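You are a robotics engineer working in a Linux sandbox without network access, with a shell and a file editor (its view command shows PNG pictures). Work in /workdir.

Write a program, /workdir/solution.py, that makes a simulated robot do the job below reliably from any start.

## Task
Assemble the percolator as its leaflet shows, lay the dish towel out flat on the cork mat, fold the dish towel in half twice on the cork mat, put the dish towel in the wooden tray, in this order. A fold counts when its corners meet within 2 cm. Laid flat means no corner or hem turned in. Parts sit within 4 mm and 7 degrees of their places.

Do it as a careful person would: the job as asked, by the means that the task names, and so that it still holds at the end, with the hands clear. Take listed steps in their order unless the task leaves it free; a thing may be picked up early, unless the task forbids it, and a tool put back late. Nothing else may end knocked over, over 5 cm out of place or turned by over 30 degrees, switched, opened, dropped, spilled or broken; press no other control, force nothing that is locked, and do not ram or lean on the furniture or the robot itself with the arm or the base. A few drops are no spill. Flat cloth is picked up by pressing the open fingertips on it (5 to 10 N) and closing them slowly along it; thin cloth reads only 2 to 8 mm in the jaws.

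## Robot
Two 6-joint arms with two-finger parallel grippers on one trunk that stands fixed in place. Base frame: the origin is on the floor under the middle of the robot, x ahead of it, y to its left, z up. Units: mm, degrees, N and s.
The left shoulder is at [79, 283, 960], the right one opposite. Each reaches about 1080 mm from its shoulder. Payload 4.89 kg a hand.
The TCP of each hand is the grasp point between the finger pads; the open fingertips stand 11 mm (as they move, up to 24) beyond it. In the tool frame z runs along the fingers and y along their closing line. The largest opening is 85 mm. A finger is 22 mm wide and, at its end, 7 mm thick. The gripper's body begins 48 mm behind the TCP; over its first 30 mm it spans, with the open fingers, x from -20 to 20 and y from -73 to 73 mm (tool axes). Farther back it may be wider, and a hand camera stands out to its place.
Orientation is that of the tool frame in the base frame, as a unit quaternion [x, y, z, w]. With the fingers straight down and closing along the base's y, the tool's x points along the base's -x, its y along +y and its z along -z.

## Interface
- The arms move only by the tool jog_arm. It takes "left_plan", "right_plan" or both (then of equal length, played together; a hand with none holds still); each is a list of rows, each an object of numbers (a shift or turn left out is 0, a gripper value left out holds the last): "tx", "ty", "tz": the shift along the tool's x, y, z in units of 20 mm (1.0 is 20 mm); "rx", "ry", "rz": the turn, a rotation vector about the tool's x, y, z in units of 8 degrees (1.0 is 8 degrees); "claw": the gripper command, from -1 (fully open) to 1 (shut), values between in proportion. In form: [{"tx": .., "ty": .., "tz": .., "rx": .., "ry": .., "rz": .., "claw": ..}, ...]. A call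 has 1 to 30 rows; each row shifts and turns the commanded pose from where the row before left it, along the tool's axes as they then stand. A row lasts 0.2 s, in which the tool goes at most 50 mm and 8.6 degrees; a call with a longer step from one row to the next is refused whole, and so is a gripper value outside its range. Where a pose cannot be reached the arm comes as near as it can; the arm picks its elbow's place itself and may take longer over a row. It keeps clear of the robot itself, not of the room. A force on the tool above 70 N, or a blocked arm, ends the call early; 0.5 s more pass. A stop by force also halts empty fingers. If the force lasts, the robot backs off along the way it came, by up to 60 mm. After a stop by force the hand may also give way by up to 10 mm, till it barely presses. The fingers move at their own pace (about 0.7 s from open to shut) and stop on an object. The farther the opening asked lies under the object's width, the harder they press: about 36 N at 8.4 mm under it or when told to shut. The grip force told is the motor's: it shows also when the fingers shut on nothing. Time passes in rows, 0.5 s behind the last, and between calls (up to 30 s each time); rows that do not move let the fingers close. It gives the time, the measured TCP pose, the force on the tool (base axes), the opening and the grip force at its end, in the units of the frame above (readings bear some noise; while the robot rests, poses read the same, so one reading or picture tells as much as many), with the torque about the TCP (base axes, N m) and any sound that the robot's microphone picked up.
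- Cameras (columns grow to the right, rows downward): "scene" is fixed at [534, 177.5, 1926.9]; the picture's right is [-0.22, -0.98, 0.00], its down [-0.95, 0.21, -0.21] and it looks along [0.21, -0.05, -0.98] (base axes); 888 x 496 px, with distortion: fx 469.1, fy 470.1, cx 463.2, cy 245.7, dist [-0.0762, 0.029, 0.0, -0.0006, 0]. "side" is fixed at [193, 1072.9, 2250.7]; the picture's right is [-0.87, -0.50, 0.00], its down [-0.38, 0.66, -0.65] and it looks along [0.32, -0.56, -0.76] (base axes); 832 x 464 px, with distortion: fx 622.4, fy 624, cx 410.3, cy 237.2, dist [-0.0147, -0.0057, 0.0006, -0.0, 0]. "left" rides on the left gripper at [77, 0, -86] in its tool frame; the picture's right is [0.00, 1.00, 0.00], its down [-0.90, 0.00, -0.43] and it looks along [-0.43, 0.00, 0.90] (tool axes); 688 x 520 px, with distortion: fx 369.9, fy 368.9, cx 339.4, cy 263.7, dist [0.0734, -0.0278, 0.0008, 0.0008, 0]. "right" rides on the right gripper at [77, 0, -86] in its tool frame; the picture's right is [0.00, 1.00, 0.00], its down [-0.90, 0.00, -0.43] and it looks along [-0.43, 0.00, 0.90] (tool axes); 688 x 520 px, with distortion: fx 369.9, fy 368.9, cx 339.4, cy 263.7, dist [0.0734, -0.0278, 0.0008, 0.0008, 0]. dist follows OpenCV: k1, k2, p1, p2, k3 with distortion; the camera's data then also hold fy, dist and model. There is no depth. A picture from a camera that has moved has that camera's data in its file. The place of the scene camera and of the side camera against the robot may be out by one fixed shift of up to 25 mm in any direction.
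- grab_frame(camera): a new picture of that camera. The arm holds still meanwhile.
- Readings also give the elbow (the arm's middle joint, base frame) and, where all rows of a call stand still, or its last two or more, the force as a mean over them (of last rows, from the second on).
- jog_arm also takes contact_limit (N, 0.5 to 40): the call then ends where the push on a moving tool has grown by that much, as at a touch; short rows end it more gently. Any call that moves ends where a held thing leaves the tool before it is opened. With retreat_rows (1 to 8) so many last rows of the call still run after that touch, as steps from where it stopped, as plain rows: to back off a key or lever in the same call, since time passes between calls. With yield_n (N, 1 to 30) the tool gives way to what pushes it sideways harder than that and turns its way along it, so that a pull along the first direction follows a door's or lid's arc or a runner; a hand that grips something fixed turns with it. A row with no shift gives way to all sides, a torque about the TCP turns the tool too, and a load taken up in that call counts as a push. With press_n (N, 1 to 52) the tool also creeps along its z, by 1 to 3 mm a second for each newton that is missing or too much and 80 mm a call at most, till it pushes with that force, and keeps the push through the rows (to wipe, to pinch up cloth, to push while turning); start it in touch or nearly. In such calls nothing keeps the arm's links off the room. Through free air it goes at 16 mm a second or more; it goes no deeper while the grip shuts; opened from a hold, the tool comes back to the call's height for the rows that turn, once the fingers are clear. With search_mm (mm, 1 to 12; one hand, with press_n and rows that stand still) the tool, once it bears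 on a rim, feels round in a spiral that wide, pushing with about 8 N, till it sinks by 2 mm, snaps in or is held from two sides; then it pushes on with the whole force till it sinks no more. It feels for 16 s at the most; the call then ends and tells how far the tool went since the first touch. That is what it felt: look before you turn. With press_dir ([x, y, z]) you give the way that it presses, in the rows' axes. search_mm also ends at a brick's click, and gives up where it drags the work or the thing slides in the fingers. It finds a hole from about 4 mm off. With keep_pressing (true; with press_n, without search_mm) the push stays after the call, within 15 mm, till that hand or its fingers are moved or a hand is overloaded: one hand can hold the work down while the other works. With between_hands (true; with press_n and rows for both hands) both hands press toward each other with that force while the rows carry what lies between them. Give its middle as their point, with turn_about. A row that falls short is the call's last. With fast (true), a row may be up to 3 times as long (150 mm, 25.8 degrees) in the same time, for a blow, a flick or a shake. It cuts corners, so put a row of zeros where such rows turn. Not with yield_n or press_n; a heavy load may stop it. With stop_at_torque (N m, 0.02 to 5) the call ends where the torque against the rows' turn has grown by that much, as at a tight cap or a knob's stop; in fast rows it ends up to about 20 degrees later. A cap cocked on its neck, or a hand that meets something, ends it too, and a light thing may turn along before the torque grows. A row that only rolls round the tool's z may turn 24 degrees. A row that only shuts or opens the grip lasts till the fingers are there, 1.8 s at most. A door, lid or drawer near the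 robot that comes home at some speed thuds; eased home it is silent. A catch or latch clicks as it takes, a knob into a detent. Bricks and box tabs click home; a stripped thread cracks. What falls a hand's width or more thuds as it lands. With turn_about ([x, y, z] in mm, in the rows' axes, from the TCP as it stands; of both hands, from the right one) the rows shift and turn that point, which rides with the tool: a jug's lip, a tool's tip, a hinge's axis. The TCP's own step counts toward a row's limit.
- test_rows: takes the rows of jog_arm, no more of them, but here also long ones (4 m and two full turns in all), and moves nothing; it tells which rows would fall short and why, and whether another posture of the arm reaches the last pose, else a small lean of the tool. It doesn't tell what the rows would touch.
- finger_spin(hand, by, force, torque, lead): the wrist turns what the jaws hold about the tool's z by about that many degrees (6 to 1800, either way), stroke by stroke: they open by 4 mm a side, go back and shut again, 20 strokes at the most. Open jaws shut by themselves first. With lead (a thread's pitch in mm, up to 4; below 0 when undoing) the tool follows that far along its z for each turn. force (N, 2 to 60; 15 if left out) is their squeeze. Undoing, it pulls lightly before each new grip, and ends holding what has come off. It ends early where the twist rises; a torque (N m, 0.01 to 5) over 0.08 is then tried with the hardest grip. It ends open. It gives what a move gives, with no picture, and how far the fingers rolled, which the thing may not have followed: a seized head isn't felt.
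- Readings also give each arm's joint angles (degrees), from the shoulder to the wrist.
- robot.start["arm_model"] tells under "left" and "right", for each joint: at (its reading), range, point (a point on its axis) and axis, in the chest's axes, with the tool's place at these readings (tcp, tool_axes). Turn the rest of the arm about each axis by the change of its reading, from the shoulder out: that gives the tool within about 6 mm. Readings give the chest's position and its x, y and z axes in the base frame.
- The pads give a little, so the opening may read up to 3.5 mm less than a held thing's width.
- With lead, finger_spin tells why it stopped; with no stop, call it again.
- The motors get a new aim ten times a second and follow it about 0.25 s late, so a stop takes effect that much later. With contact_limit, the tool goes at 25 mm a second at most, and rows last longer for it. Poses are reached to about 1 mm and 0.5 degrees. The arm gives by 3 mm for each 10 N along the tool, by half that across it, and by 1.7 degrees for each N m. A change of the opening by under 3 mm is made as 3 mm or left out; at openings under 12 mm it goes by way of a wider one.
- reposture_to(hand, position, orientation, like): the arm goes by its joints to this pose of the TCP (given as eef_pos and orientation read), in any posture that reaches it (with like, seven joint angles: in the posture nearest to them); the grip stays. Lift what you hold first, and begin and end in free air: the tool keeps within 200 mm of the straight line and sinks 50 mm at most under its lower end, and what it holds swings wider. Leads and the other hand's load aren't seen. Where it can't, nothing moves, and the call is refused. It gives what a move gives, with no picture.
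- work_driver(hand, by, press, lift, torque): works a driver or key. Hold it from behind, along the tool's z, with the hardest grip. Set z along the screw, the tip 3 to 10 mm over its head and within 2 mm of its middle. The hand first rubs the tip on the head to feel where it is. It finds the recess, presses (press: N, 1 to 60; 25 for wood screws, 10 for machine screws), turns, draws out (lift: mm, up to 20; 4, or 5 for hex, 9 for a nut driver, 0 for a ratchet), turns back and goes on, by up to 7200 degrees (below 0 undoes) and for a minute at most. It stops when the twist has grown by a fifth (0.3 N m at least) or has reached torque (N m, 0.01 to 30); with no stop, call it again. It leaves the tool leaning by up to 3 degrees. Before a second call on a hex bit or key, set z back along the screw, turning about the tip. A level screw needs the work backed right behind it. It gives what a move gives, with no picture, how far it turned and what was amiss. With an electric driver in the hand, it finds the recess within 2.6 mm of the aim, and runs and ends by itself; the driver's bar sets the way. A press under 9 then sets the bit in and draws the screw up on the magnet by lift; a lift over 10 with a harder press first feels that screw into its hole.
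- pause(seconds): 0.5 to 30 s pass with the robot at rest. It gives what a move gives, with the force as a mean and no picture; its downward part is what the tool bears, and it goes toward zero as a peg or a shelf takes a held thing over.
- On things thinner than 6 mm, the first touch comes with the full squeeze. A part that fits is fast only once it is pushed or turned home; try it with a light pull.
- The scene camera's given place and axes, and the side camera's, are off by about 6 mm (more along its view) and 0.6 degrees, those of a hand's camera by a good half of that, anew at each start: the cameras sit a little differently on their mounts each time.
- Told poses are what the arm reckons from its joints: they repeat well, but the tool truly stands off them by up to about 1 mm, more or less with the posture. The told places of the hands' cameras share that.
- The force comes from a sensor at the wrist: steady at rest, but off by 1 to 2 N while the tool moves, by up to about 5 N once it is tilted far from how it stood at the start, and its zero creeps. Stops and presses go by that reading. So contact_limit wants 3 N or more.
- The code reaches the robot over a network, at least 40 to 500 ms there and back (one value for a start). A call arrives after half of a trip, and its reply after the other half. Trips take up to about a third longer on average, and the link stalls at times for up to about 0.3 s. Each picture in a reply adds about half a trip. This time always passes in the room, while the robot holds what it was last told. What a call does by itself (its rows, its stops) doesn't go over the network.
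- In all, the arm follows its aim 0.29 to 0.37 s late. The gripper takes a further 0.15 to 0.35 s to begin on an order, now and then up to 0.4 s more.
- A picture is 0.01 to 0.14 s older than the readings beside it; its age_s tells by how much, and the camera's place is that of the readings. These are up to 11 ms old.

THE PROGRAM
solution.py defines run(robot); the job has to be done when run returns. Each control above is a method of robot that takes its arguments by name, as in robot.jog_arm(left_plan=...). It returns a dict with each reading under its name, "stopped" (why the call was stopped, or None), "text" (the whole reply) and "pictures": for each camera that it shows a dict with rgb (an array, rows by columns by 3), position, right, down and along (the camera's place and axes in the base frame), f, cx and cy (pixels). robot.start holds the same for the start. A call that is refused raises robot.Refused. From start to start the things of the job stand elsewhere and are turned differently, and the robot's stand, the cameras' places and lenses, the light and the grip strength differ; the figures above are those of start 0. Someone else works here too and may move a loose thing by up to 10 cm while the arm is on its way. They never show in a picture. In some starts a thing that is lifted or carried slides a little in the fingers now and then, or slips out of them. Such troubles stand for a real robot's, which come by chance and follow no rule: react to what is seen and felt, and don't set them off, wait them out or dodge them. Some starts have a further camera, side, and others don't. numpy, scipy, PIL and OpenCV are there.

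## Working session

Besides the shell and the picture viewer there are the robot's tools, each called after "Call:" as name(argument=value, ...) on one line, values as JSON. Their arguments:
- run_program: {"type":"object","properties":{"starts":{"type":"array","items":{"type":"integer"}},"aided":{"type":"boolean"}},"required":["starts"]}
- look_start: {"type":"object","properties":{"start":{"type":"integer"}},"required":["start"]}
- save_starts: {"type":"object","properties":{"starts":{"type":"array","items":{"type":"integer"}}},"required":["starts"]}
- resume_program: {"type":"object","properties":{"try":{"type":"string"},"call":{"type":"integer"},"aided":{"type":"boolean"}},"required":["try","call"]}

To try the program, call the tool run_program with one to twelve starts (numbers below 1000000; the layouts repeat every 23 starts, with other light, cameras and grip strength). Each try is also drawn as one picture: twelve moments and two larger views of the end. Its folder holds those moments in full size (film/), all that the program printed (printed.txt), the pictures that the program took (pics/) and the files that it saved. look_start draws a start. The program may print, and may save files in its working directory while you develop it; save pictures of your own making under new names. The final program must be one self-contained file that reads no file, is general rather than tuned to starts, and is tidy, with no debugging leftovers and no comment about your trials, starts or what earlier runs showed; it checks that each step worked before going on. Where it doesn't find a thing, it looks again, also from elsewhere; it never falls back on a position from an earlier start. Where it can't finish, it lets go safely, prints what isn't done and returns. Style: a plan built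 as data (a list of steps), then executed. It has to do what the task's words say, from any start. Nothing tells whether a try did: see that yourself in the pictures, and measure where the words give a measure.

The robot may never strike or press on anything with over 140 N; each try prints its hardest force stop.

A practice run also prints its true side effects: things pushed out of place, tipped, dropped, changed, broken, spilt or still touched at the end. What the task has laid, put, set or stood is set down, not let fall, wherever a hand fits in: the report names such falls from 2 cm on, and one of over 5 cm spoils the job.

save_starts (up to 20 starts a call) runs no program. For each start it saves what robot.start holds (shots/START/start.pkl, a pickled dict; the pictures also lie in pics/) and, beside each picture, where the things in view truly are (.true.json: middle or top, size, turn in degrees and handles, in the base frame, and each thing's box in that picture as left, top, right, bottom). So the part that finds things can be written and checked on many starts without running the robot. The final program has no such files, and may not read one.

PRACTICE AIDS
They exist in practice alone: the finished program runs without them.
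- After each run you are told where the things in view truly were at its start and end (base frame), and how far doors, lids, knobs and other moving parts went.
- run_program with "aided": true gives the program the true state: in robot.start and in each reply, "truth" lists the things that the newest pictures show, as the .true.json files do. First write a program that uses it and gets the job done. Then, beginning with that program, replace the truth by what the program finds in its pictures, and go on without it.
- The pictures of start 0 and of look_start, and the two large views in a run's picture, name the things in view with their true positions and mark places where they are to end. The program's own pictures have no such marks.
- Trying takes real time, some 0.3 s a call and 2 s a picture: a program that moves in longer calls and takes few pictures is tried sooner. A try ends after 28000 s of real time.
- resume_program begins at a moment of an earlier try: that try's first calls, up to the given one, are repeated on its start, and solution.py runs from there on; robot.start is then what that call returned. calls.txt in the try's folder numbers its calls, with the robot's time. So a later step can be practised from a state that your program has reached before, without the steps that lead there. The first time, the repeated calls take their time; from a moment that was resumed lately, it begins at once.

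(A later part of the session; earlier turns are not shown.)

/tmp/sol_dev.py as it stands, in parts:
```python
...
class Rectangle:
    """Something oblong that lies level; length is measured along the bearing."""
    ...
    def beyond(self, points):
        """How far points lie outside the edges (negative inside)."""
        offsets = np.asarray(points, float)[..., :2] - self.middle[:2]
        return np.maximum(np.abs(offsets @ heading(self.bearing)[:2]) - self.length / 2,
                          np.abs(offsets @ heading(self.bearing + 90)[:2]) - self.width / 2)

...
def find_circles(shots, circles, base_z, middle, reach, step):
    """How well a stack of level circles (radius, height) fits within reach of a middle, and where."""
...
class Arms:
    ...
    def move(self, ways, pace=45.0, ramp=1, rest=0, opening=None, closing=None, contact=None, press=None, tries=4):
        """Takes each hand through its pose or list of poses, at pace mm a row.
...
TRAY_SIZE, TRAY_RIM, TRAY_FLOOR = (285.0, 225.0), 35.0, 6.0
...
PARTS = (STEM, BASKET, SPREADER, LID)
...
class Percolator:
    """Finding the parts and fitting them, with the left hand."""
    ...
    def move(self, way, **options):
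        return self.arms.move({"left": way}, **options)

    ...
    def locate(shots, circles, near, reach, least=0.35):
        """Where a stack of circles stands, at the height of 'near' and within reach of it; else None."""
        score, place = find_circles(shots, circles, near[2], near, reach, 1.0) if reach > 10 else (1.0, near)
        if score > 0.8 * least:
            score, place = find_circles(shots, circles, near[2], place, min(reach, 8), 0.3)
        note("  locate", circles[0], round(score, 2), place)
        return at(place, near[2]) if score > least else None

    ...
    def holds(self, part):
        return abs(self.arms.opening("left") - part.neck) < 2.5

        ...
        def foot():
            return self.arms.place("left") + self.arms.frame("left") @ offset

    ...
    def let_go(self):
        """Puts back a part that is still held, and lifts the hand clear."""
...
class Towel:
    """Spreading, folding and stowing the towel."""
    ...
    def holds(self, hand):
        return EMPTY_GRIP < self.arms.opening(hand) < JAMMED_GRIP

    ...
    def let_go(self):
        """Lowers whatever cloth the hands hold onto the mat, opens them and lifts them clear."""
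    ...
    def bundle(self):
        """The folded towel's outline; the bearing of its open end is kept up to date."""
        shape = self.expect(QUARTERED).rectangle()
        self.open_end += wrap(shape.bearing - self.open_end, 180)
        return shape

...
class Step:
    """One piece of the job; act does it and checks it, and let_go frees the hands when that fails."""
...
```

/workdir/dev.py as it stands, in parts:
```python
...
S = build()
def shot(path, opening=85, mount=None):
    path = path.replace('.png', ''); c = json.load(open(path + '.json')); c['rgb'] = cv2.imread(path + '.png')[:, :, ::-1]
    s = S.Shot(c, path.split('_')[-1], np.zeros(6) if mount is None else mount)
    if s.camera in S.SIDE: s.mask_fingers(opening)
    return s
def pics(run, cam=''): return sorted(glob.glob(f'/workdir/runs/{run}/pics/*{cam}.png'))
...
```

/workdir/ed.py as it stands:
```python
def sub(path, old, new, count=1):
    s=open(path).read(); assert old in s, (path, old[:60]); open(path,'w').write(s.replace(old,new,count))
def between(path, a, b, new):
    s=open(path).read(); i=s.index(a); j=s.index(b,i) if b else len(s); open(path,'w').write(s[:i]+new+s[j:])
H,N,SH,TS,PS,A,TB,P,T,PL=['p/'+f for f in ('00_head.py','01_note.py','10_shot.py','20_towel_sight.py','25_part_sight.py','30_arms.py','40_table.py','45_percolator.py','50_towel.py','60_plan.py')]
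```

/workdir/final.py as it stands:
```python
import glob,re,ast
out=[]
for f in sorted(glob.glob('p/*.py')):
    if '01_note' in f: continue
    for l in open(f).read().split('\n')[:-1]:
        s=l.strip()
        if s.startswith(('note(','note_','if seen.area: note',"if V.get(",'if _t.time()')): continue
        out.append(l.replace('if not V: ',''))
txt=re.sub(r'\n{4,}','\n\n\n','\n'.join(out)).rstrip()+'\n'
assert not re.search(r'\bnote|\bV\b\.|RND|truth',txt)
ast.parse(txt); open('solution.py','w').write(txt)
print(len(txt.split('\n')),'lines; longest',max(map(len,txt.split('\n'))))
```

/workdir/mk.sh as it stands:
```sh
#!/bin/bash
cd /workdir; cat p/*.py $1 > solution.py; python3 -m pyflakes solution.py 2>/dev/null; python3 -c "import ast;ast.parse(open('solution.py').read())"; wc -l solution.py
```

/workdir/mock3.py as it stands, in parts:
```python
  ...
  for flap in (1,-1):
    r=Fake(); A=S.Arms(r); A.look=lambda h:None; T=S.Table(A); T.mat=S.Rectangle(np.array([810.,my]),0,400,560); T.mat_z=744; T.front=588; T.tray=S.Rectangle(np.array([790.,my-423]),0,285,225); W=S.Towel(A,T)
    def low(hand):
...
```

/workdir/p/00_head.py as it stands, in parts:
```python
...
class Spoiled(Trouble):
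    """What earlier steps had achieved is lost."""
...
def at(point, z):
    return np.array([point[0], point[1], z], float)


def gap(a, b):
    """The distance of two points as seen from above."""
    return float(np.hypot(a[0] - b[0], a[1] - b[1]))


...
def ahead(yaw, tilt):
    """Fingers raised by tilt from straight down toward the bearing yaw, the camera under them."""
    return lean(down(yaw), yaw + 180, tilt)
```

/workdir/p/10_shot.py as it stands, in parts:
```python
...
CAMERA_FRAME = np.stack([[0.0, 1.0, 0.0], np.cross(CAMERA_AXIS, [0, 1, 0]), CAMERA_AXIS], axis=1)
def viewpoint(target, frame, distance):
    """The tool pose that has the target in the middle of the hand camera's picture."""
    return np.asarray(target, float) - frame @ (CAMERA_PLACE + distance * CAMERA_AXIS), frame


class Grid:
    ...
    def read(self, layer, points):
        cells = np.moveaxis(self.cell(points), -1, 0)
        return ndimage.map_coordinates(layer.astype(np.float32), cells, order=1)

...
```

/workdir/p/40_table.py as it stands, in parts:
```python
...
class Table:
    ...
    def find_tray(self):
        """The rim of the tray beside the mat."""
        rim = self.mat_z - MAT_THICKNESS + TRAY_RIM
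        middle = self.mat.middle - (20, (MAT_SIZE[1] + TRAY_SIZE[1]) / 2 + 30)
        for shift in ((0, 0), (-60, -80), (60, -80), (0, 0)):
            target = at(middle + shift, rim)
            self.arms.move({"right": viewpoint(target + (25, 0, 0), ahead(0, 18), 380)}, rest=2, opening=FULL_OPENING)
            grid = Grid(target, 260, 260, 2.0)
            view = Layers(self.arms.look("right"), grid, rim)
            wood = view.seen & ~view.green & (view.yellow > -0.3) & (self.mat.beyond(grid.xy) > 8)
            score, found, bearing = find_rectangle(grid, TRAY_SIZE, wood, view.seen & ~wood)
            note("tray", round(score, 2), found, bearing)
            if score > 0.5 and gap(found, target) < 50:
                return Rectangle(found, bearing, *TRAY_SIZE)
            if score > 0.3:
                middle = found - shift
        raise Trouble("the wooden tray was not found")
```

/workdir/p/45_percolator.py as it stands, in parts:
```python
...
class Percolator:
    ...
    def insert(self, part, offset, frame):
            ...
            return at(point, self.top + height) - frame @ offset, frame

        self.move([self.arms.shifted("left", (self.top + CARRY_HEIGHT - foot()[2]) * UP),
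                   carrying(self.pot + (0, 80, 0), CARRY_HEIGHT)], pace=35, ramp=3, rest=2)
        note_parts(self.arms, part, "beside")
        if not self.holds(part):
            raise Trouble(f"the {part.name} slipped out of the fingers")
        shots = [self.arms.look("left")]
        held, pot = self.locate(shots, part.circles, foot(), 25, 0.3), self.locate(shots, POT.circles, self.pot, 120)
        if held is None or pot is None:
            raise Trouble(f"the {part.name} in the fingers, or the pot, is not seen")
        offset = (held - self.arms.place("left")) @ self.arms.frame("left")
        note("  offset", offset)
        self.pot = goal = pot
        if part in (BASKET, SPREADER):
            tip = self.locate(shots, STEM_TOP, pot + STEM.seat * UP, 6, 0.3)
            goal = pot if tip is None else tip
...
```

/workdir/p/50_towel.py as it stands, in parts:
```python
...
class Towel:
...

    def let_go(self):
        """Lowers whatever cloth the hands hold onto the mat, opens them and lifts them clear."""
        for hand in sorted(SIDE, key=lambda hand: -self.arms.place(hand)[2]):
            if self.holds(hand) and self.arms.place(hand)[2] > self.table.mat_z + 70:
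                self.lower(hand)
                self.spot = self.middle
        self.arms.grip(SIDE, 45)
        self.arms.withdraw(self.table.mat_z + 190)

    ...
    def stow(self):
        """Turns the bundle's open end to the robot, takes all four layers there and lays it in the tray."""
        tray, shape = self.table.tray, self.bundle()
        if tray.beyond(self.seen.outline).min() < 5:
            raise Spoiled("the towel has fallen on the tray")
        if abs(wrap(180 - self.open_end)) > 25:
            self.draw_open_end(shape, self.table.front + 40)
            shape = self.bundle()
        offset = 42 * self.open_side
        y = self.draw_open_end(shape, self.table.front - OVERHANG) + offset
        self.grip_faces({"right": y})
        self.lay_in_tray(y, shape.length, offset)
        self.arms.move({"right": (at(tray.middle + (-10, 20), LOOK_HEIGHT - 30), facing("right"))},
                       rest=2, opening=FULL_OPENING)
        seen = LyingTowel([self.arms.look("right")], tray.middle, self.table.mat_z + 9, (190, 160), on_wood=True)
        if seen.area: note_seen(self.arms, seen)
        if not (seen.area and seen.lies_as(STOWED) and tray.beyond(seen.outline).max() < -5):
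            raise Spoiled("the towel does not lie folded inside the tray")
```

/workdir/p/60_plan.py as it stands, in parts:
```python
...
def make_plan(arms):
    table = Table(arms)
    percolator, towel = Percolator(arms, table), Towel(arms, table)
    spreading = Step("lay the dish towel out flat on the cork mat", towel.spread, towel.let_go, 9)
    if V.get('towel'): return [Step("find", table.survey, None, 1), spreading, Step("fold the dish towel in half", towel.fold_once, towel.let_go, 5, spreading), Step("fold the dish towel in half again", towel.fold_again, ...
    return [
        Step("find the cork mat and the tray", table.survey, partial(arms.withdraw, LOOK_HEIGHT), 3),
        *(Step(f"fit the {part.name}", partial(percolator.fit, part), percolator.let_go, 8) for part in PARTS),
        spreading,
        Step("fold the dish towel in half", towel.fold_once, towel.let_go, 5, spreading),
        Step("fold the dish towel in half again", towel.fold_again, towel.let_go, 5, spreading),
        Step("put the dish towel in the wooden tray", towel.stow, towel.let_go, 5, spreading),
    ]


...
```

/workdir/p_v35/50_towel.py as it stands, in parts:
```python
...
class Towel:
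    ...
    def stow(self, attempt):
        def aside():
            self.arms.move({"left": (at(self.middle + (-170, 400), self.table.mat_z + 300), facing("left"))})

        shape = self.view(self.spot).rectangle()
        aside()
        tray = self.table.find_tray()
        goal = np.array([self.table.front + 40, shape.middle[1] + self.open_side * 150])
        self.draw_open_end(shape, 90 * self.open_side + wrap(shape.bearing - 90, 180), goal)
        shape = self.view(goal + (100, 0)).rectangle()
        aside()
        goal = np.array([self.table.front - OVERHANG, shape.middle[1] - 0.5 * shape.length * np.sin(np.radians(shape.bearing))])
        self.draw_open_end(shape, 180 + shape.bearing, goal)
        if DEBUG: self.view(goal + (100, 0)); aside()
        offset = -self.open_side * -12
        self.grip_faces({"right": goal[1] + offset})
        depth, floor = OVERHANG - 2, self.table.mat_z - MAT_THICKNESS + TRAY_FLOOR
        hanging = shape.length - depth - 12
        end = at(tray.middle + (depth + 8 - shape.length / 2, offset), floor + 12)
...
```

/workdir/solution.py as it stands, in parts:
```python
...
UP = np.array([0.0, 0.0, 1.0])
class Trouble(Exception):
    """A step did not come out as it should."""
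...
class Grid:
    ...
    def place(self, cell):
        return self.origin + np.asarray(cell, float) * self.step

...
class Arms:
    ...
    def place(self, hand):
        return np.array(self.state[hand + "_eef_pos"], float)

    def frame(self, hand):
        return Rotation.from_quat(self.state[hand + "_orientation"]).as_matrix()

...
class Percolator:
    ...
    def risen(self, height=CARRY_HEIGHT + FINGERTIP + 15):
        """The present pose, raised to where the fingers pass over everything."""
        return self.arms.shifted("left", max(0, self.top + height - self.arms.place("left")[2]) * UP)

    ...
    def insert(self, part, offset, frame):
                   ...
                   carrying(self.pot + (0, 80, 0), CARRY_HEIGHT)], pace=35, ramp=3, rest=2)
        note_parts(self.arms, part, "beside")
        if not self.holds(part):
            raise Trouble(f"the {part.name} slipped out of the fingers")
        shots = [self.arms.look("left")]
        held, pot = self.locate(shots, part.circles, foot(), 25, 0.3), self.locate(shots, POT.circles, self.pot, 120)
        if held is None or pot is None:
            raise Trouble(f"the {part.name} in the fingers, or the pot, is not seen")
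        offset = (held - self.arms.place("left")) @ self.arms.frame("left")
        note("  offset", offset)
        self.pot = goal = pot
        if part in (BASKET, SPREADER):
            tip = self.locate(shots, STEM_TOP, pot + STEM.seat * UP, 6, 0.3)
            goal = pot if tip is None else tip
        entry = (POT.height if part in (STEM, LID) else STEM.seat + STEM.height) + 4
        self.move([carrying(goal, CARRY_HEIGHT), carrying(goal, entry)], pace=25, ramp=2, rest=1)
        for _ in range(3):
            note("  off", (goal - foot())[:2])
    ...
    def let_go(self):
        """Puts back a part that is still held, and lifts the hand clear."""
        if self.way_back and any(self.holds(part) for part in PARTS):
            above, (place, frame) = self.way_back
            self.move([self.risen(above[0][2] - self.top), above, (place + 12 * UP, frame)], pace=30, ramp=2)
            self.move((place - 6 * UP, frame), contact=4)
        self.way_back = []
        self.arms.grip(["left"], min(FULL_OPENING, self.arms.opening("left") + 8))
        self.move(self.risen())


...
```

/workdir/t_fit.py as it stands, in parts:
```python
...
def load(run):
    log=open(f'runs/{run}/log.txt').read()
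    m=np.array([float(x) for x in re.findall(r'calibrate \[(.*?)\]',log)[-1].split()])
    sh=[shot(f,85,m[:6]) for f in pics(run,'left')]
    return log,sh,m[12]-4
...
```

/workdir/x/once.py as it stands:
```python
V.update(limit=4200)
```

View /workdir/v/m.png

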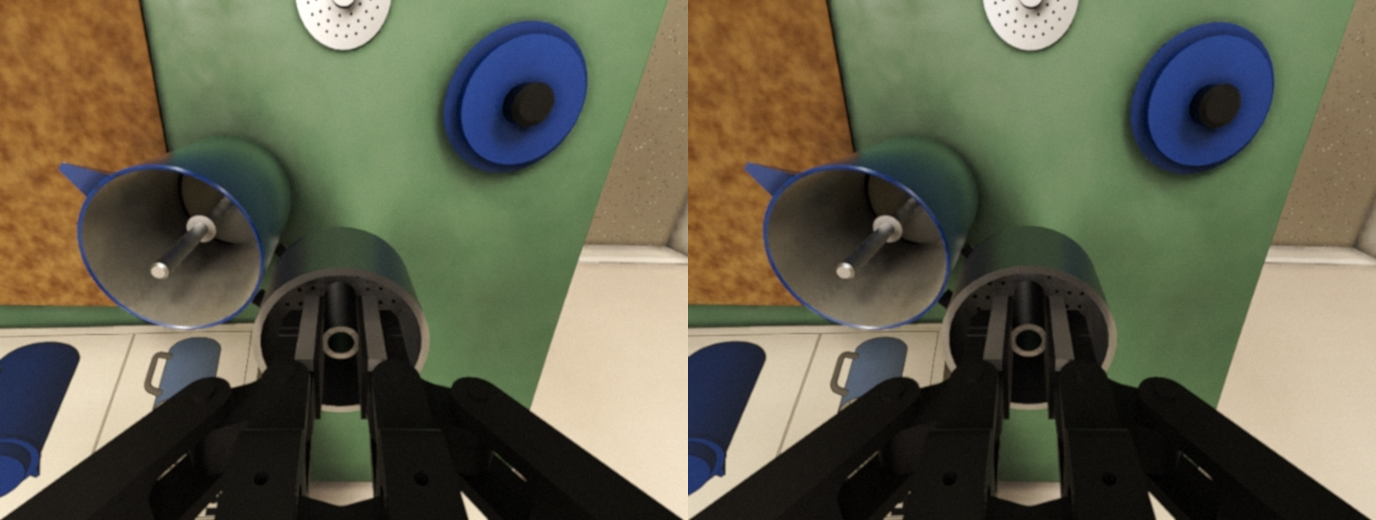

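```bash
cd /workdir && python3 - <<'EOF'
from ed import *
sub(P, 'self.locate(shots, part.circles, foot(), 25, 0.3)', 'self.locate(shots, part.circles, foot(), 8, 0.3)')
sub(P, '''    def let_go(self):
        """Puts back a part that is still held, and lifts the hand clear."""
        if self.way_back and any(self.holds(part) for part in PARTS):
''', '''    def let_go(self, part):
        """Puts the part back if it is still held, and lifts the hand clear."""
        if self.way_back and self.holds(part):
''')
sub(PL, '''        *(Step(f"fit the {part.name}", partial(percolator.fit, part), percolator.let_go, 8) for part in PARTS),
''', '''        *(Step(f"fit the {part.name}", partial(percolator.fit, part), partial(percolator.let_go, part), 8)
          for part in PARTS),
''')
sub(T, '''        tray, shape = self.table.tray, self.bundle()
        if tray.beyond(self.seen.outline).min() < 5:
            raise Spoiled("the towel has fallen on the tray")
''', '''        self.table.find_tray()
        tray, shape = self.table.tray, self.bundle()
        if tray.beyond(self.seen.outline).min() < 5:
            raise Spoiled("the towel has fallen on the tray")
''')
EOF
cat views.py; grep -n "find_tray" -A3 p/40_table.py | head -20; grep -n "^tray" runs/04[57]*/log.txt | awk '{print $2}' | tr '\n' ' '
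```

```text
from dev import *
import re
S.note=lambda *a:None
def views(run,mount=None):
    """all overview pairs of a run after calibration, as (shots, middle, z)"""
    log=open(f'runs/{run}/log.txt').read()
    c=re.findall(r'calibrate \[(.*?)\]',log)
    m=np.array([float(x) for x in c[-1].split()]) if c else np.array([-.2,.3,-.1,-1.4,-3.3,-4.8,0,-.2,-.2,-.9,.8,-2.1,743.8])
    fs=[f for f in pics(run) if ('left' in f or 'right' in f) and not f.split('/')[-1].startswith('000')]
    out=[]
    for a,b in zip(fs,fs[1:]):
        na,nb=int(a.split('/')[-1].split('_')[0]),int(b.split('/')[-1].split('_')[0])
        if 'left' in a and 'right' in b and nb==na+1 and (na>20 or not c):
            ca=json.load(open(a[:-4]+'.json'))
            if ca['along'][2]<-.85 and ca['along'][1]<-.35 and ca['position'][2]>1150:
                sh=[shot(a,85,m[:6]),shot(b,85,m[6:12])]
                out.append((na,sh,(sh[0].told_place+sh[1].told_place)[:2]/2+(20,0),m[12]+2))
    return out
def picture(sh,mid,z,half=(200,260)):
    g=S.Grid(mid,*half,1.0); ims=[s.sample(g.points(z)) for s in sh]
    left=(g.xy[...,1]>mid[1])&ims[0][1]|~ims[1][1]
    return np.where(left[...,None],ims[0][0],ims[1][0])[::-1,::-1].copy()
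67:        self.tray = self.find_tray()
68-
69:    def find_tray(self):
70-        """The rim of the tray beside the mat."""
71-        rim = self.mat_z - MAT_THICKNESS + TRAY_RIM
72-        middle = self.mat.middle - (20, (MAT_SIZE[1] + TRAY_SIZE[1]) / 2 + 30)
0.87 0.86 0.87 0.87 0.87 0.86 0.89 0.89 0.87 0.88 0.87 0.88 0.89 0.88 0.89 0.9 0.87 0.88 0.88 0.89 0.92 0.87 0.89 0.9 
```

```bash
cd /workdir && python3 - <<'EOF'
from ed import *
sub(T, '''        self.table.find_tray()
        tray, shape = self.table.tray, self.bundle()
        if tray.beyond(self.seen.outline).min() < 5:
            raise Spoiled("the towel has fallen on the tray")
''', '''        shape = self.bundle()
        if self.table.tray.beyond(self.seen.outline).min() < 5:
            raise Spoiled("the towel has fallen on the tray")
        self.table.find_tray()
        tray = self.table.tray
''')
sub(TB, '        self.tray = self.find_tray()\n', '        self.find_tray()\n')
sub(TB, '''                return Rectangle(found, bearing, *TRAY_SIZE)
''', '''                self.tray = Rectangle(found, bearing, *TRAY_SIZE)
                return
''')
sub(TB, '"""The rim of the tray beside the mat."""', '"""Finds the rim of the tray beside the mat."""')
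sub('mock3.py', "W=S.Towel(A,T)", "W=S.Towel(A,T); T.find_tray=lambda:A.move({'right':S.viewpoint(S.at(T.tray.middle+(25,0),775),S.ahead(0,18),380)},opening=85)")
EOF
./mk.sh x/once.py && python3 mock3.py 2>&1 | grep -E "stow|Error|Trace"; cat dev.py | head -30
cat > t_held.py <<'EOF'
from views import *
for d in sorted(glob.glob('runs/04[57]_start*')):
    run=d[5:]; log=open(d+'/log.txt').read()
    m=np.array([float(x) for x in re.findall(r'calibrate \[(.*?)\]',log)[-1].split()])
    cams={f:np.array(json.load(open(f[:-4]+'.json'))['position']) for f in pics(run) if 'left' in f}
    out=[]; used=set()
    for mm in re.finditer(r'l\[(\d+),(\d+),(\d+)\] w([\d.]+).*\nPART (.*) beside \[(\d+), (\d+), \d+\] tilt \d+ z (\d+).*\n  locate \(.*?\) ([\d.]+) \[(.*?)\]',log):
        part=[p for p in S.PARTS if p.name==mm[5]][0]; tcp=np.array([float(mm[k]) for k in (1,2,3)])
        def off(f):
            s=json.load(open(f[:-4]+'.json')); F=np.stack([s['right'],s['down'],s['along']],1)@S.CAMERA_FRAME.T
            return np.linalg.norm(cams[f]-F@S.CAMERA_PLACE-tcp)
        f=next(f for f in cams if f not in used and off(f)<2.5); used.add(f)
        true=np.array([float(mm[6]),float(mm[7]),885-740+m[12]-4])
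        r=S.Percolator.locate([shot(f,float(mm[4]),m[:6])],part.circles,true+(3,-2,0),8,0.3)
        out.append('%s:%s'%(part.name.split()[-1][:4],'NONE' if r is None else '%.1f'%S.gap(r,true))+('*' if float(mm[9])<.3 else ''))
    print(run,*out)
EOF
python3 t_held.py
```

```text
1733 solution.py
stow t217 {'rroll': 111.71, 'rstretch': 753.09, 'rbend': 244.49, 'r-sing': -0.61, '-gap': -191.0, 'lroll': 89.84, 'lstretch': 742.43, 'lbend': 103.88, 'l-sing': -1.0}
stow t216 {'rroll': 111.71, 'rstretch': 753.09, 'rbend': 246.91, 'r-sing': -0.61, '-gap': -256.0, 'lroll': 100.47, 'lstretch': 742.07, 'lbend': 104.19, 'l-sing': -1.0}
stow t213 {'rroll': 99.11, 'rstretch': 749.8, 'rbend': 267.37, 'r-sing': -0.9, '-gap': -256.0, 'lroll': 110.88, 'lstretch': 745.92, 'lbend': 104.14, 'l-sing': -1.0}
import json, glob, cv2, numpy as np, importlib, sys
def build(parts=None):
    src = ''.join(open(f).read() for f in sorted(glob.glob('/workdir/p/*.py')))
    ns = {'__name__': 'sol'}; import types; m = types.ModuleType('sol'); sys.modules['sol'] = m
    open('/tmp/sol_dev.py', 'w').write(src); exec(compile(src, '/tmp/sol_dev.py', 'exec'), m.__dict__); return m
S = build()
def shot(path, opening=85, mount=None):
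    path = path.replace('.png', ''); c = json.load(open(path + '.json')); c['rgb'] = cv2.imread(path + '.png')[:, :, ::-1]
    s = S.Shot(c, path.split('_')[-1], np.zeros(6) if mount is None else mount)
    if s.camera in S.SIDE: s.mask_fingers(opening)
    return s
def pics(run, cam=''): return sorted(glob.glob(f'/workdir/runs/{run}/pics/*{cam}.png'))
def show(ims, n, w=1900, out='/workdir/v/m.png'):
    from montage import montage
    ims = [np.clip(i if i.ndim == 3 else np.dstack([i] * 3), 0, 255).astype(np.uint8)[:, :, ::-1].copy() for i in ims]
    H = max(i.shape[0] for i in ims); W = max(i.shape[1] for i in ims)
    ims = [cv2.copyMakeBorder(i, 0, H - i.shape[0], 0, W - i.shape[1], 0) for i in ims]
    cv2.imwrite(out, montage(ims, n, w))
def truth(n):
    T = {}
    for f in glob.glob(f'/workdir/shots/{n}/pics/*.true.json'):
        d = json.load(open(f)); d = d if isinstance(d, list) else d['things']
        for t in d: T[t['name']] = t
    return T
np.set_printoptions(precision=2, suppress=True, linewidth=200)
045_start150 stem:1.4 bask:5.2* bask:6.3* bask:2.2 plat:0.4 lid:0.6
045_start151 stem:0.2 bask:1.9 plat:2.6 lid:1.2
045_start152 stem:1.6 bask:1.6 plat:1.9 lid:1.3
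045_start153 stem:0.9 bask:1.0 plat:1.5 lid:1.0
045_start154 stem:3.9 bask:2.9 plat:1.0 lid:1.1
045_start155 stem:1.2 bask:1.6 plat:0.8 lid:0.6
045_start156 stem:1.2 bask:2.7 plat:0.1 lid:0.4
045_start157 stem:0.2 bask:0.8 plat:0.2 lid:0.3
045_start158 stem:1.3 bask:1.8 plat:0.5 lid:1.3
045_start159 stem:1.4 bask:0.6 plat:0.4 lid:0.8
045_start160 stem:0.4 bask:0.6 plat:0.7 lid:0.2
045_start161 stem:1.0 bask:0.7 plat:1.3 lid:0.9
047_start174 stem:0.8 bask:0.4 plat:0.6 lid:0.7
047_start175 stem:0.9 bask:1.7 plat:1.0 lid:1.8
047_start176 stem:1.4 bask:0.9 plat:1.6 lid:1.3
047_start177 stem:0.9 bask:0.6* bask:2.1 plat:0.4 lid:0.1
047_start178 stem:1.0 bask:1.3 plat:1.9 lid:0.6
047_start179 stem:0.7 bask:0.8 plat:1.4 lid:0.9
047_start180 stem:1.4 bask:2.3 plat:0.9 lid:0.5
047_start181 stem:0.7 bask:0.4 plat:0.7 lid:0.2
047_start182 stem:1.7 bask:0.9 plat:0.3 lid:1.1
047_start183 stem:0.8 bask:0.3 plat:0.7 lid:0.4
047_start184 stem:1.1 bask:3.6 plat:1.5 lid:0.7
047_start185 stem:2.4 bask:1.8 plat:0.2 lid:1.2
```

```bash
cd /workdir && grep -A2 "PART coffee basket beside" runs/045_start150/log.txt runs/038_start106/log.txt | cut -c1-170; grep -B1 "PART coffee basket beside" runs/045_start150/log.txt | grep insert; grep -h "beside" runs/04[57]*/log.txt | awk '{for(i=1;i<=NF;i++) if($i=="tilt") print $(i+1), $(i+3)}' | sort | uniq -c
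```

```text
runs/045_start150/log.txt:PART coffee basket beside [920, 426, 898] tilt 0 z 880 pot [919.6, 345.6]
runs/045_start150/log.txt-  locate (4.5, 36) 0.2 [872.3 389.3]
runs/045_start150/log.txt-  locate (43, 114.5) 0.75 [919.7 345.4]
--
runs/045_start150/log.txt:PART coffee basket beside [920, 424, 897] tilt 0 z 879 pot [919.6, 345.6]
runs/045_start150/log.txt-  locate (4.5, 36) 0.21 [870.5 388. ]
runs/045_start150/log.txt-  locate (43, 114.5) 0.75 [919.6 345.4]
--
runs/045_start150/log.txt:PART coffee basket beside [921, 427, 902] tilt 1 z 884 pot [919.6, 345.6]
runs/045_start150/log.txt-  locate (4.5, 36) 0.42 [920.  427.4]
runs/045_start150/log.txt-  locate (43, 114.5) 0.75 [919.7 345.3]
--
runs/038_start106/log.txt:PART coffee basket beside [881, 400, 893] tilt 1 z 875 pot [879.9, 317.0]
runs/038_start106/log.txt-  locate (4.5, 36) 0.24 [820.5 359.6]
runs/038_start106/log.txt-  locate (43, 114.5) 0.76 [880.8 317.7]
--
runs/038_start106/log.txt:PART coffee basket beside [881, 397, 902] tilt 1 z 883 pot [879.9, 317.0]
runs/038_start106/log.txt-  locate (4.5, 36) 0.45 [881.5 397. ]
runs/038_start106/log.txt-  locate (43, 114.5) 0.76 [880.4 317.9]
 . insert r232 t94  l[920,426,927] w11.9 r[653,-433,991] w85.3
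 . insert r286 t122  l[919,424,927] w11.9 r[653,-433,991] w85.3
 . insert r375 t161  l[920,428,926] w13.0 r[653,-433,991] w85.3
      8 0 740
      1 0 879
      1 0 880
      4 0 883
     28 0 884
     21 0 885
      9 0 886
      1 1 881
      1 1 882
      8 1 883
     16 1 884
      6 1 885
      2 1 886
      1 3 883
```

```bash
cd /workdir && cat > t_held.py <<'EOF'
from views import *
from multiprocessing import Pool
def one(d):
    run=d[5:]; log=open(d+'/log.txt').read()
    m=np.array([float(x) for x in re.findall(r'calibrate \[(.*?)\]',log)[-1].split()])
    cams={f:np.array(json.load(open(f[:-4]+'.json'))['position']) for f in pics(run) if 'left' in f}
    out=[]; used=set()
    for mm in re.finditer(r'l\[(\d+),(\d+),(\d+)\] w([\d.]+).*\nPART (.*) beside \[(\d+), (\d+), \d+\] tilt \d+ z (\d+).*\n  locate \(.*?\) ([\d.]+) \[(.*?)\]',log):
        part=[p for p in S.PARTS if p.name==mm[5]][0]; tcp=np.array([float(mm[k]) for k in (1,2,3)])
        def off(f):
            s=json.load(open(f[:-4]+'.json')); F=np.stack([s['right'],s['down'],s['along']],1)@S.CAMERA_FRAME.T
            return np.linalg.norm(cams[f]-F@S.CAMERA_PLACE-tcp)
        f=next((f for f in cams if f not in used and off(f)<2.5),None); used.add(f)
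        if f is None: continue
        z0=145+m[12]-4; true=np.array([float(mm[6]),float(mm[7]),z0])
        sh=[shot(f,float(mm[4]),m[:6])]
        slides=np.arange(-4,15,2.)
        fits=[S.find_circles(sh,part.circles,z0-s,true,8,0.3) for s in slides]
        k=int(np.argmax([x[0] for x in fits]))
        out.append((run,part.name,885-int(mm[8]),slides[k],fits[k][0],fits[2][0],S.gap(fits[k][1],true),S.gap(fits[2][1],true)))
    return out
if __name__=='__main__':
    cv2.setNumThreads(1)
    R=sum(Pool(4).map(one,sorted(glob.glob('runs/04[57]_start*')+glob.glob('runs/03[89]_start*'))),[])
    import pickle; pickle.dump(R,open('held.pkl','wb'))
    for p in S.PARTS:
        r=[x for x in R if x[1]==p.name]
        print(p.name,len(r),'best-true:',np.unique([int(x[3]-x[2]) for x in r],return_counts=True),'gain',np.percentile([x[4]-x[5] for x in r],[50,90,100]),'err scan',np.percentile([x[6] for x in r],[50,90,100]),'err fixed',np.percentile([x[7] for x in r],[50,90,100]))
        for x in r:
            if x[2]>=3 or x[3]>=4: print('   ',x[0],'true',x[2],'est',x[3],'%.2f vs %.2f err %.1f vs %.1f'%x[4:])
EOF
time python3 t_held.py
```

```text
pump stem 46 best-true: (array([-5, -4, -3, -2, -1,  0,  1]), array([ 2,  3,  6, 10,  7, 13,  5])) gain [0.   0.08 0.13] err scan [1.1  2.03 3.25] err fixed [1.03 1.74 3.7 ]
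    047_start181 true 4 est 4.0 0.57 vs 0.56 err 1.5 vs 0.7
coffee basket 50 best-true: (array([-1,  2,  3,  4,  5,  6,  7]), array([ 1, 11, 13,  9,  9,  5,  2])) gain [0.04 0.08 0.14] err scan [1.85 3.39 7.73] err fixed [1.25 3.21 7.01]
    038_start101 true 1 est 4.0 0.48 vs 0.43 err 1.0 vs 0.7
    038_start102 true 1 est 6.0 0.46 vs 0.45 err 3.2 vs 0.3
    038_start103 true 2 est 4.0 0.46 vs 0.41 err 1.6 vs 2.3
    038_start105 true 1 est 6.0 0.46 vs 0.42 err 1.9 vs 1.5
    038_start106 true 10 est 14.0 0.50 vs 0.36 err 2.2 vs 7.0
    038_start106 true 2 est 6.0 0.47 vs 0.40 err 2.7 vs 2.5
    038_start108 true 1 est 4.0 0.44 vs 0.42 err 1.8 vs 0.6
    039_start110 true 1 est 6.0 0.46 vs 0.42 err 3.4 vs 0.6
    039_start111 true 0 est 4.0 0.48 vs 0.44 err 1.7 vs 0.9
    039_start115 true 1 est 6.0 0.47 vs 0.44 err 3.3 vs 0.4
    039_start116 true 0 est 4.0 0.46 vs 0.40 err 1.3 vs 2.9
    039_start117 true 0 est 4.0 0.43 vs 0.41 err 2.8 vs 1.3
    039_start119 true 1 est 6.0 0.47 vs 0.43 err 3.3 vs 1.6
    039_start120 true 2 est 6.0 0.46 vs 0.41 err 2.7 vs 3.2
    039_start121 true 1 est 8.0 0.45 vs 0.41 err 3.5 vs 0.8
    045_start150 true 5 est 8.0 0.47 vs 0.36 err 1.3 vs 5.2
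    045_start150 true 6 est 8.0 0.51 vs 0.37 err 0.3 vs 6.4
    045_start150 true 1 est 6.0 0.44 vs 0.41 err 2.5 vs 2.2
    045_start151 true 1 est 6.0 0.47 vs 0.43 err 2.3 vs 1.9
    045_start154 true 2 est 6.0 0.46 vs 0.39 err 2.6 vs 2.9
    045_start156 true 2 est 8.0 0.47 vs 0.43 err 4.0 vs 2.7
    045_start157 true 0 est 4.0 0.48 vs 0.45 err 1.0 vs 0.8
    045_start158 true 1 est 6.0 0.48 vs 0.41 err 3.3 vs 1.9
    045_start159 true 0 est 4.0 0.47 vs 0.43 err 2.1 vs 0.6
    045_start160 true 1 est 4.0 0.47 vs 0.44 err 1.7 vs 0.5
    045_start161 true 1 est 4.0 0.47 vs 0.46 err 1.9 vs 0.8
    047_start174 true -1 est 4.0 0.46 vs 0.43 err 3.0 vs 0.4
    047_start175 true 1 est 8.0 0.45 vs 0.42 err 2.8 vs 3.4
    047_start176 true 0 est 6.0 0.46 vs 0.45 err 3.3 vs 0.9
    047_start177 true 2 est 4.0 0.49 vs 0.39 err 1.6 vs 2.1
    047_start178 true 1 est 4.0 0.47 vs 0.44 err 1.0 vs 1.2
    047_start179 true 1 est 4.0 0.43 vs 0.42 err 1.0 vs 0.8
    047_start180 true 2 est 8.0 0.46 vs 0.36 err 7.7 vs 3.0
    047_start182 true 1 est 4.0 0.46 vs 0.43 err 1.9 vs 0.9
    047_start184 true 2 est 8.0 0.45 vs 0.43 err 4.0 vs 3.6
    047_start185 true 2 est 8.0 0.46 vs 0.41 err 4.5 vs 1.8
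spreader plate 46 best-true: (array([-1,  0,  1]), array([15, 20, 11])) gain [0.   0.05 0.12] err scan [0.99 1.77 2.31] err fixed [0.97 2.09 2.62]
    045_start151 true 3 est 2.0 0.61 vs 0.56 err 1.0 vs 2.6
coffee pot lid 46 best-true: (array([-2, -1,  0,  1]), array([ 2, 27, 14,  3])) gain [0.   0.   0.05] err scan [0.85 1.51 1.79] err fixed [0.85 1.51 1.79]
real	1m40.341s
user	3m5.768s
sys	0m11.696s
```

```bash
cd /workdir && cat > t_h2.py <<'EOF'
import glob,re,numpy as np
R={}
for f in sorted(glob.glob('runs/04[57]_start*/log.txt')+glob.glob('runs/03[89]_start*/log.txt')):
    L=open(f).read().split('\n'); pot=None
    for i,l in enumerate(L):
        m=re.match(r'PART (.*) beside \[(\d+), (\d+), \d+\] tilt \d+ z (\d+)',l)
        if m and L[i+1].startswith('  locate'):
            s=re.search(r'\) ([\d.]+) \[(.*?)\]',L[i+1]); held=np.array(s[2].split(),float)
            if float(s[1])>.3: R.setdefault(m[1],[]).append((np.linalg.norm(held-pot-(0,80)),f[5:17],885-int(m[4])))
        m=re.match(r'  locate \(43, 114.5\) [\d.]+ \[(.*?)\]',l)
        if m: pot=np.array(m[1].split(),float)
for k,v in R.items(): print(k,len(v),np.percentile([x[0] for x in v],[50,90]).round(1),[(round(a,1),b,c) for a,b,c in sorted(v)[-4:]])
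EOF
python3 t_h2.py; grep -h "  above" runs/04[57]*/log.txt | awk '{print ($2<2)?"in":"notin"}' | sort | uniq -c
```

```text
pump stem 46 [1.2 2. ] [(np.float64(2.2), '039_start115', 0), (np.float64(2.2), '045_start153', 1), (np.float64(3.3), '038_start100', 0), (np.float64(6.2), '045_start154', 2)]
coffee basket 46 [1.3 2.1] [(np.float64(2.2), '045_start156', 2), (np.float64(2.2), '047_start184', 2), (np.float64(2.3), '045_start154', 2), (np.float64(2.6), '047_start174', -1)]
spreader plate 46 [1.  1.5] [(np.float64(1.7), '039_start113', 0), (np.float64(1.7), '039_start111', 1), (np.float64(1.9), '038_start109', 1), (np.float64(2.0), '045_start155', 1)]
coffee pot lid 46 [1.  1.5] [(np.float64(1.6), '038_start100', 0), (np.float64(1.7), '039_start112', 1), (np.float64(1.8), '038_start105', 1), (np.float64(1.9), '038_start101', 1)]
     96 in
      2 notin
```

```bash
cd /workdir && python3 - <<'EOF'
from ed import *
sub(P, '''        offset = (held - self.arms.place("left")) @ self.arms.frame("left")
''', '''        if gap(held, foot()) > 4.5:
            raise Trouble(f"the {part.name} has slid in the fingers")
        offset = (held - self.arms.place("left")) @ self.arms.frame("left")
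''')
sub(P, '''            self.move([self.risen(above[0][2] - self.top), above, (place + 12 * UP, frame)], pace=30, ramp=2)
''', '''            self.move([self.risen(above[0][2] - self.top), above, (place + (part.grip_depth + 4) * UP, frame)],
                      pace=30, ramp=2)
''')
EOF
python3 final.py; awk 'length>120' solution.py; sed -n '/^# -* the plan/,$p' solution.py; grep -n "note\|print" solution.py; cp solution.py final_a.py
```

```text
1643 lines; longest 120
# ---------------------------------------------------------------- the plan

@dataclass(eq=False)
class Step:
    """One piece of the job; act does it and checks it, and let_go frees the hands when that fails."""
    aim: str
    act: Callable
    let_go: Callable
    tries: int
    begin_again_at: object = None
    failures: int = 0


def make_plan(arms):
    table = Table(arms)
    percolator, towel = Percolator(arms, table), Towel(arms, table)
    spreading = Step("lay the dish towel out flat on the cork mat", towel.spread, towel.let_go, 9)
    return [
        Step("find the cork mat and the tray", table.survey, partial(arms.withdraw, LOOK_HEIGHT), 3),
        *(Step(f"fit the {part.name}", partial(percolator.fit, part), partial(percolator.let_go, part), 8)
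          for part in PARTS),
        spreading,
        Step("fold the dish towel in half", towel.fold_once, towel.let_go, 5, spreading),
        Step("fold the dish towel in half again", towel.fold_again, towel.let_go, 5, spreading),
        Step("put the dish towel in the wooden tray", towel.stow, towel.let_go, 5, spreading),
    ]


def execute(plan):
    """Works through the steps, trying again where one fails; gives the steps that are left undone."""
    index = 0
    while index < len(plan):
        step = plan[index]
        try:
            step.act()
            index += 1
        except Trouble as trouble:
            print(f"Could not {step.aim}: {trouble}.")
            step.failures += 1
            try:
                step.let_go()
            except Trouble as hitch:
                print(f"While letting go: {hitch}.")
            if isinstance(trouble, Spoiled):
                index = plan.index(step.begin_again_at)
            if step.failures >= step.tries:
                break
    return plan[index:]


def run(robot):
    undone = execute(make_plan(Arms(robot)))
    print("Not done: " + "; ".join(step.aim for step in undone) if undone else "The job is done.")
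1627:            print(f"Could not {step.aim}: {trouble}.")
1632:                print(f"While letting go: {hitch}.")
1642:    print("Not done: " + "; ".join(step.aim for step in undone) if undone else "The job is done.")
```

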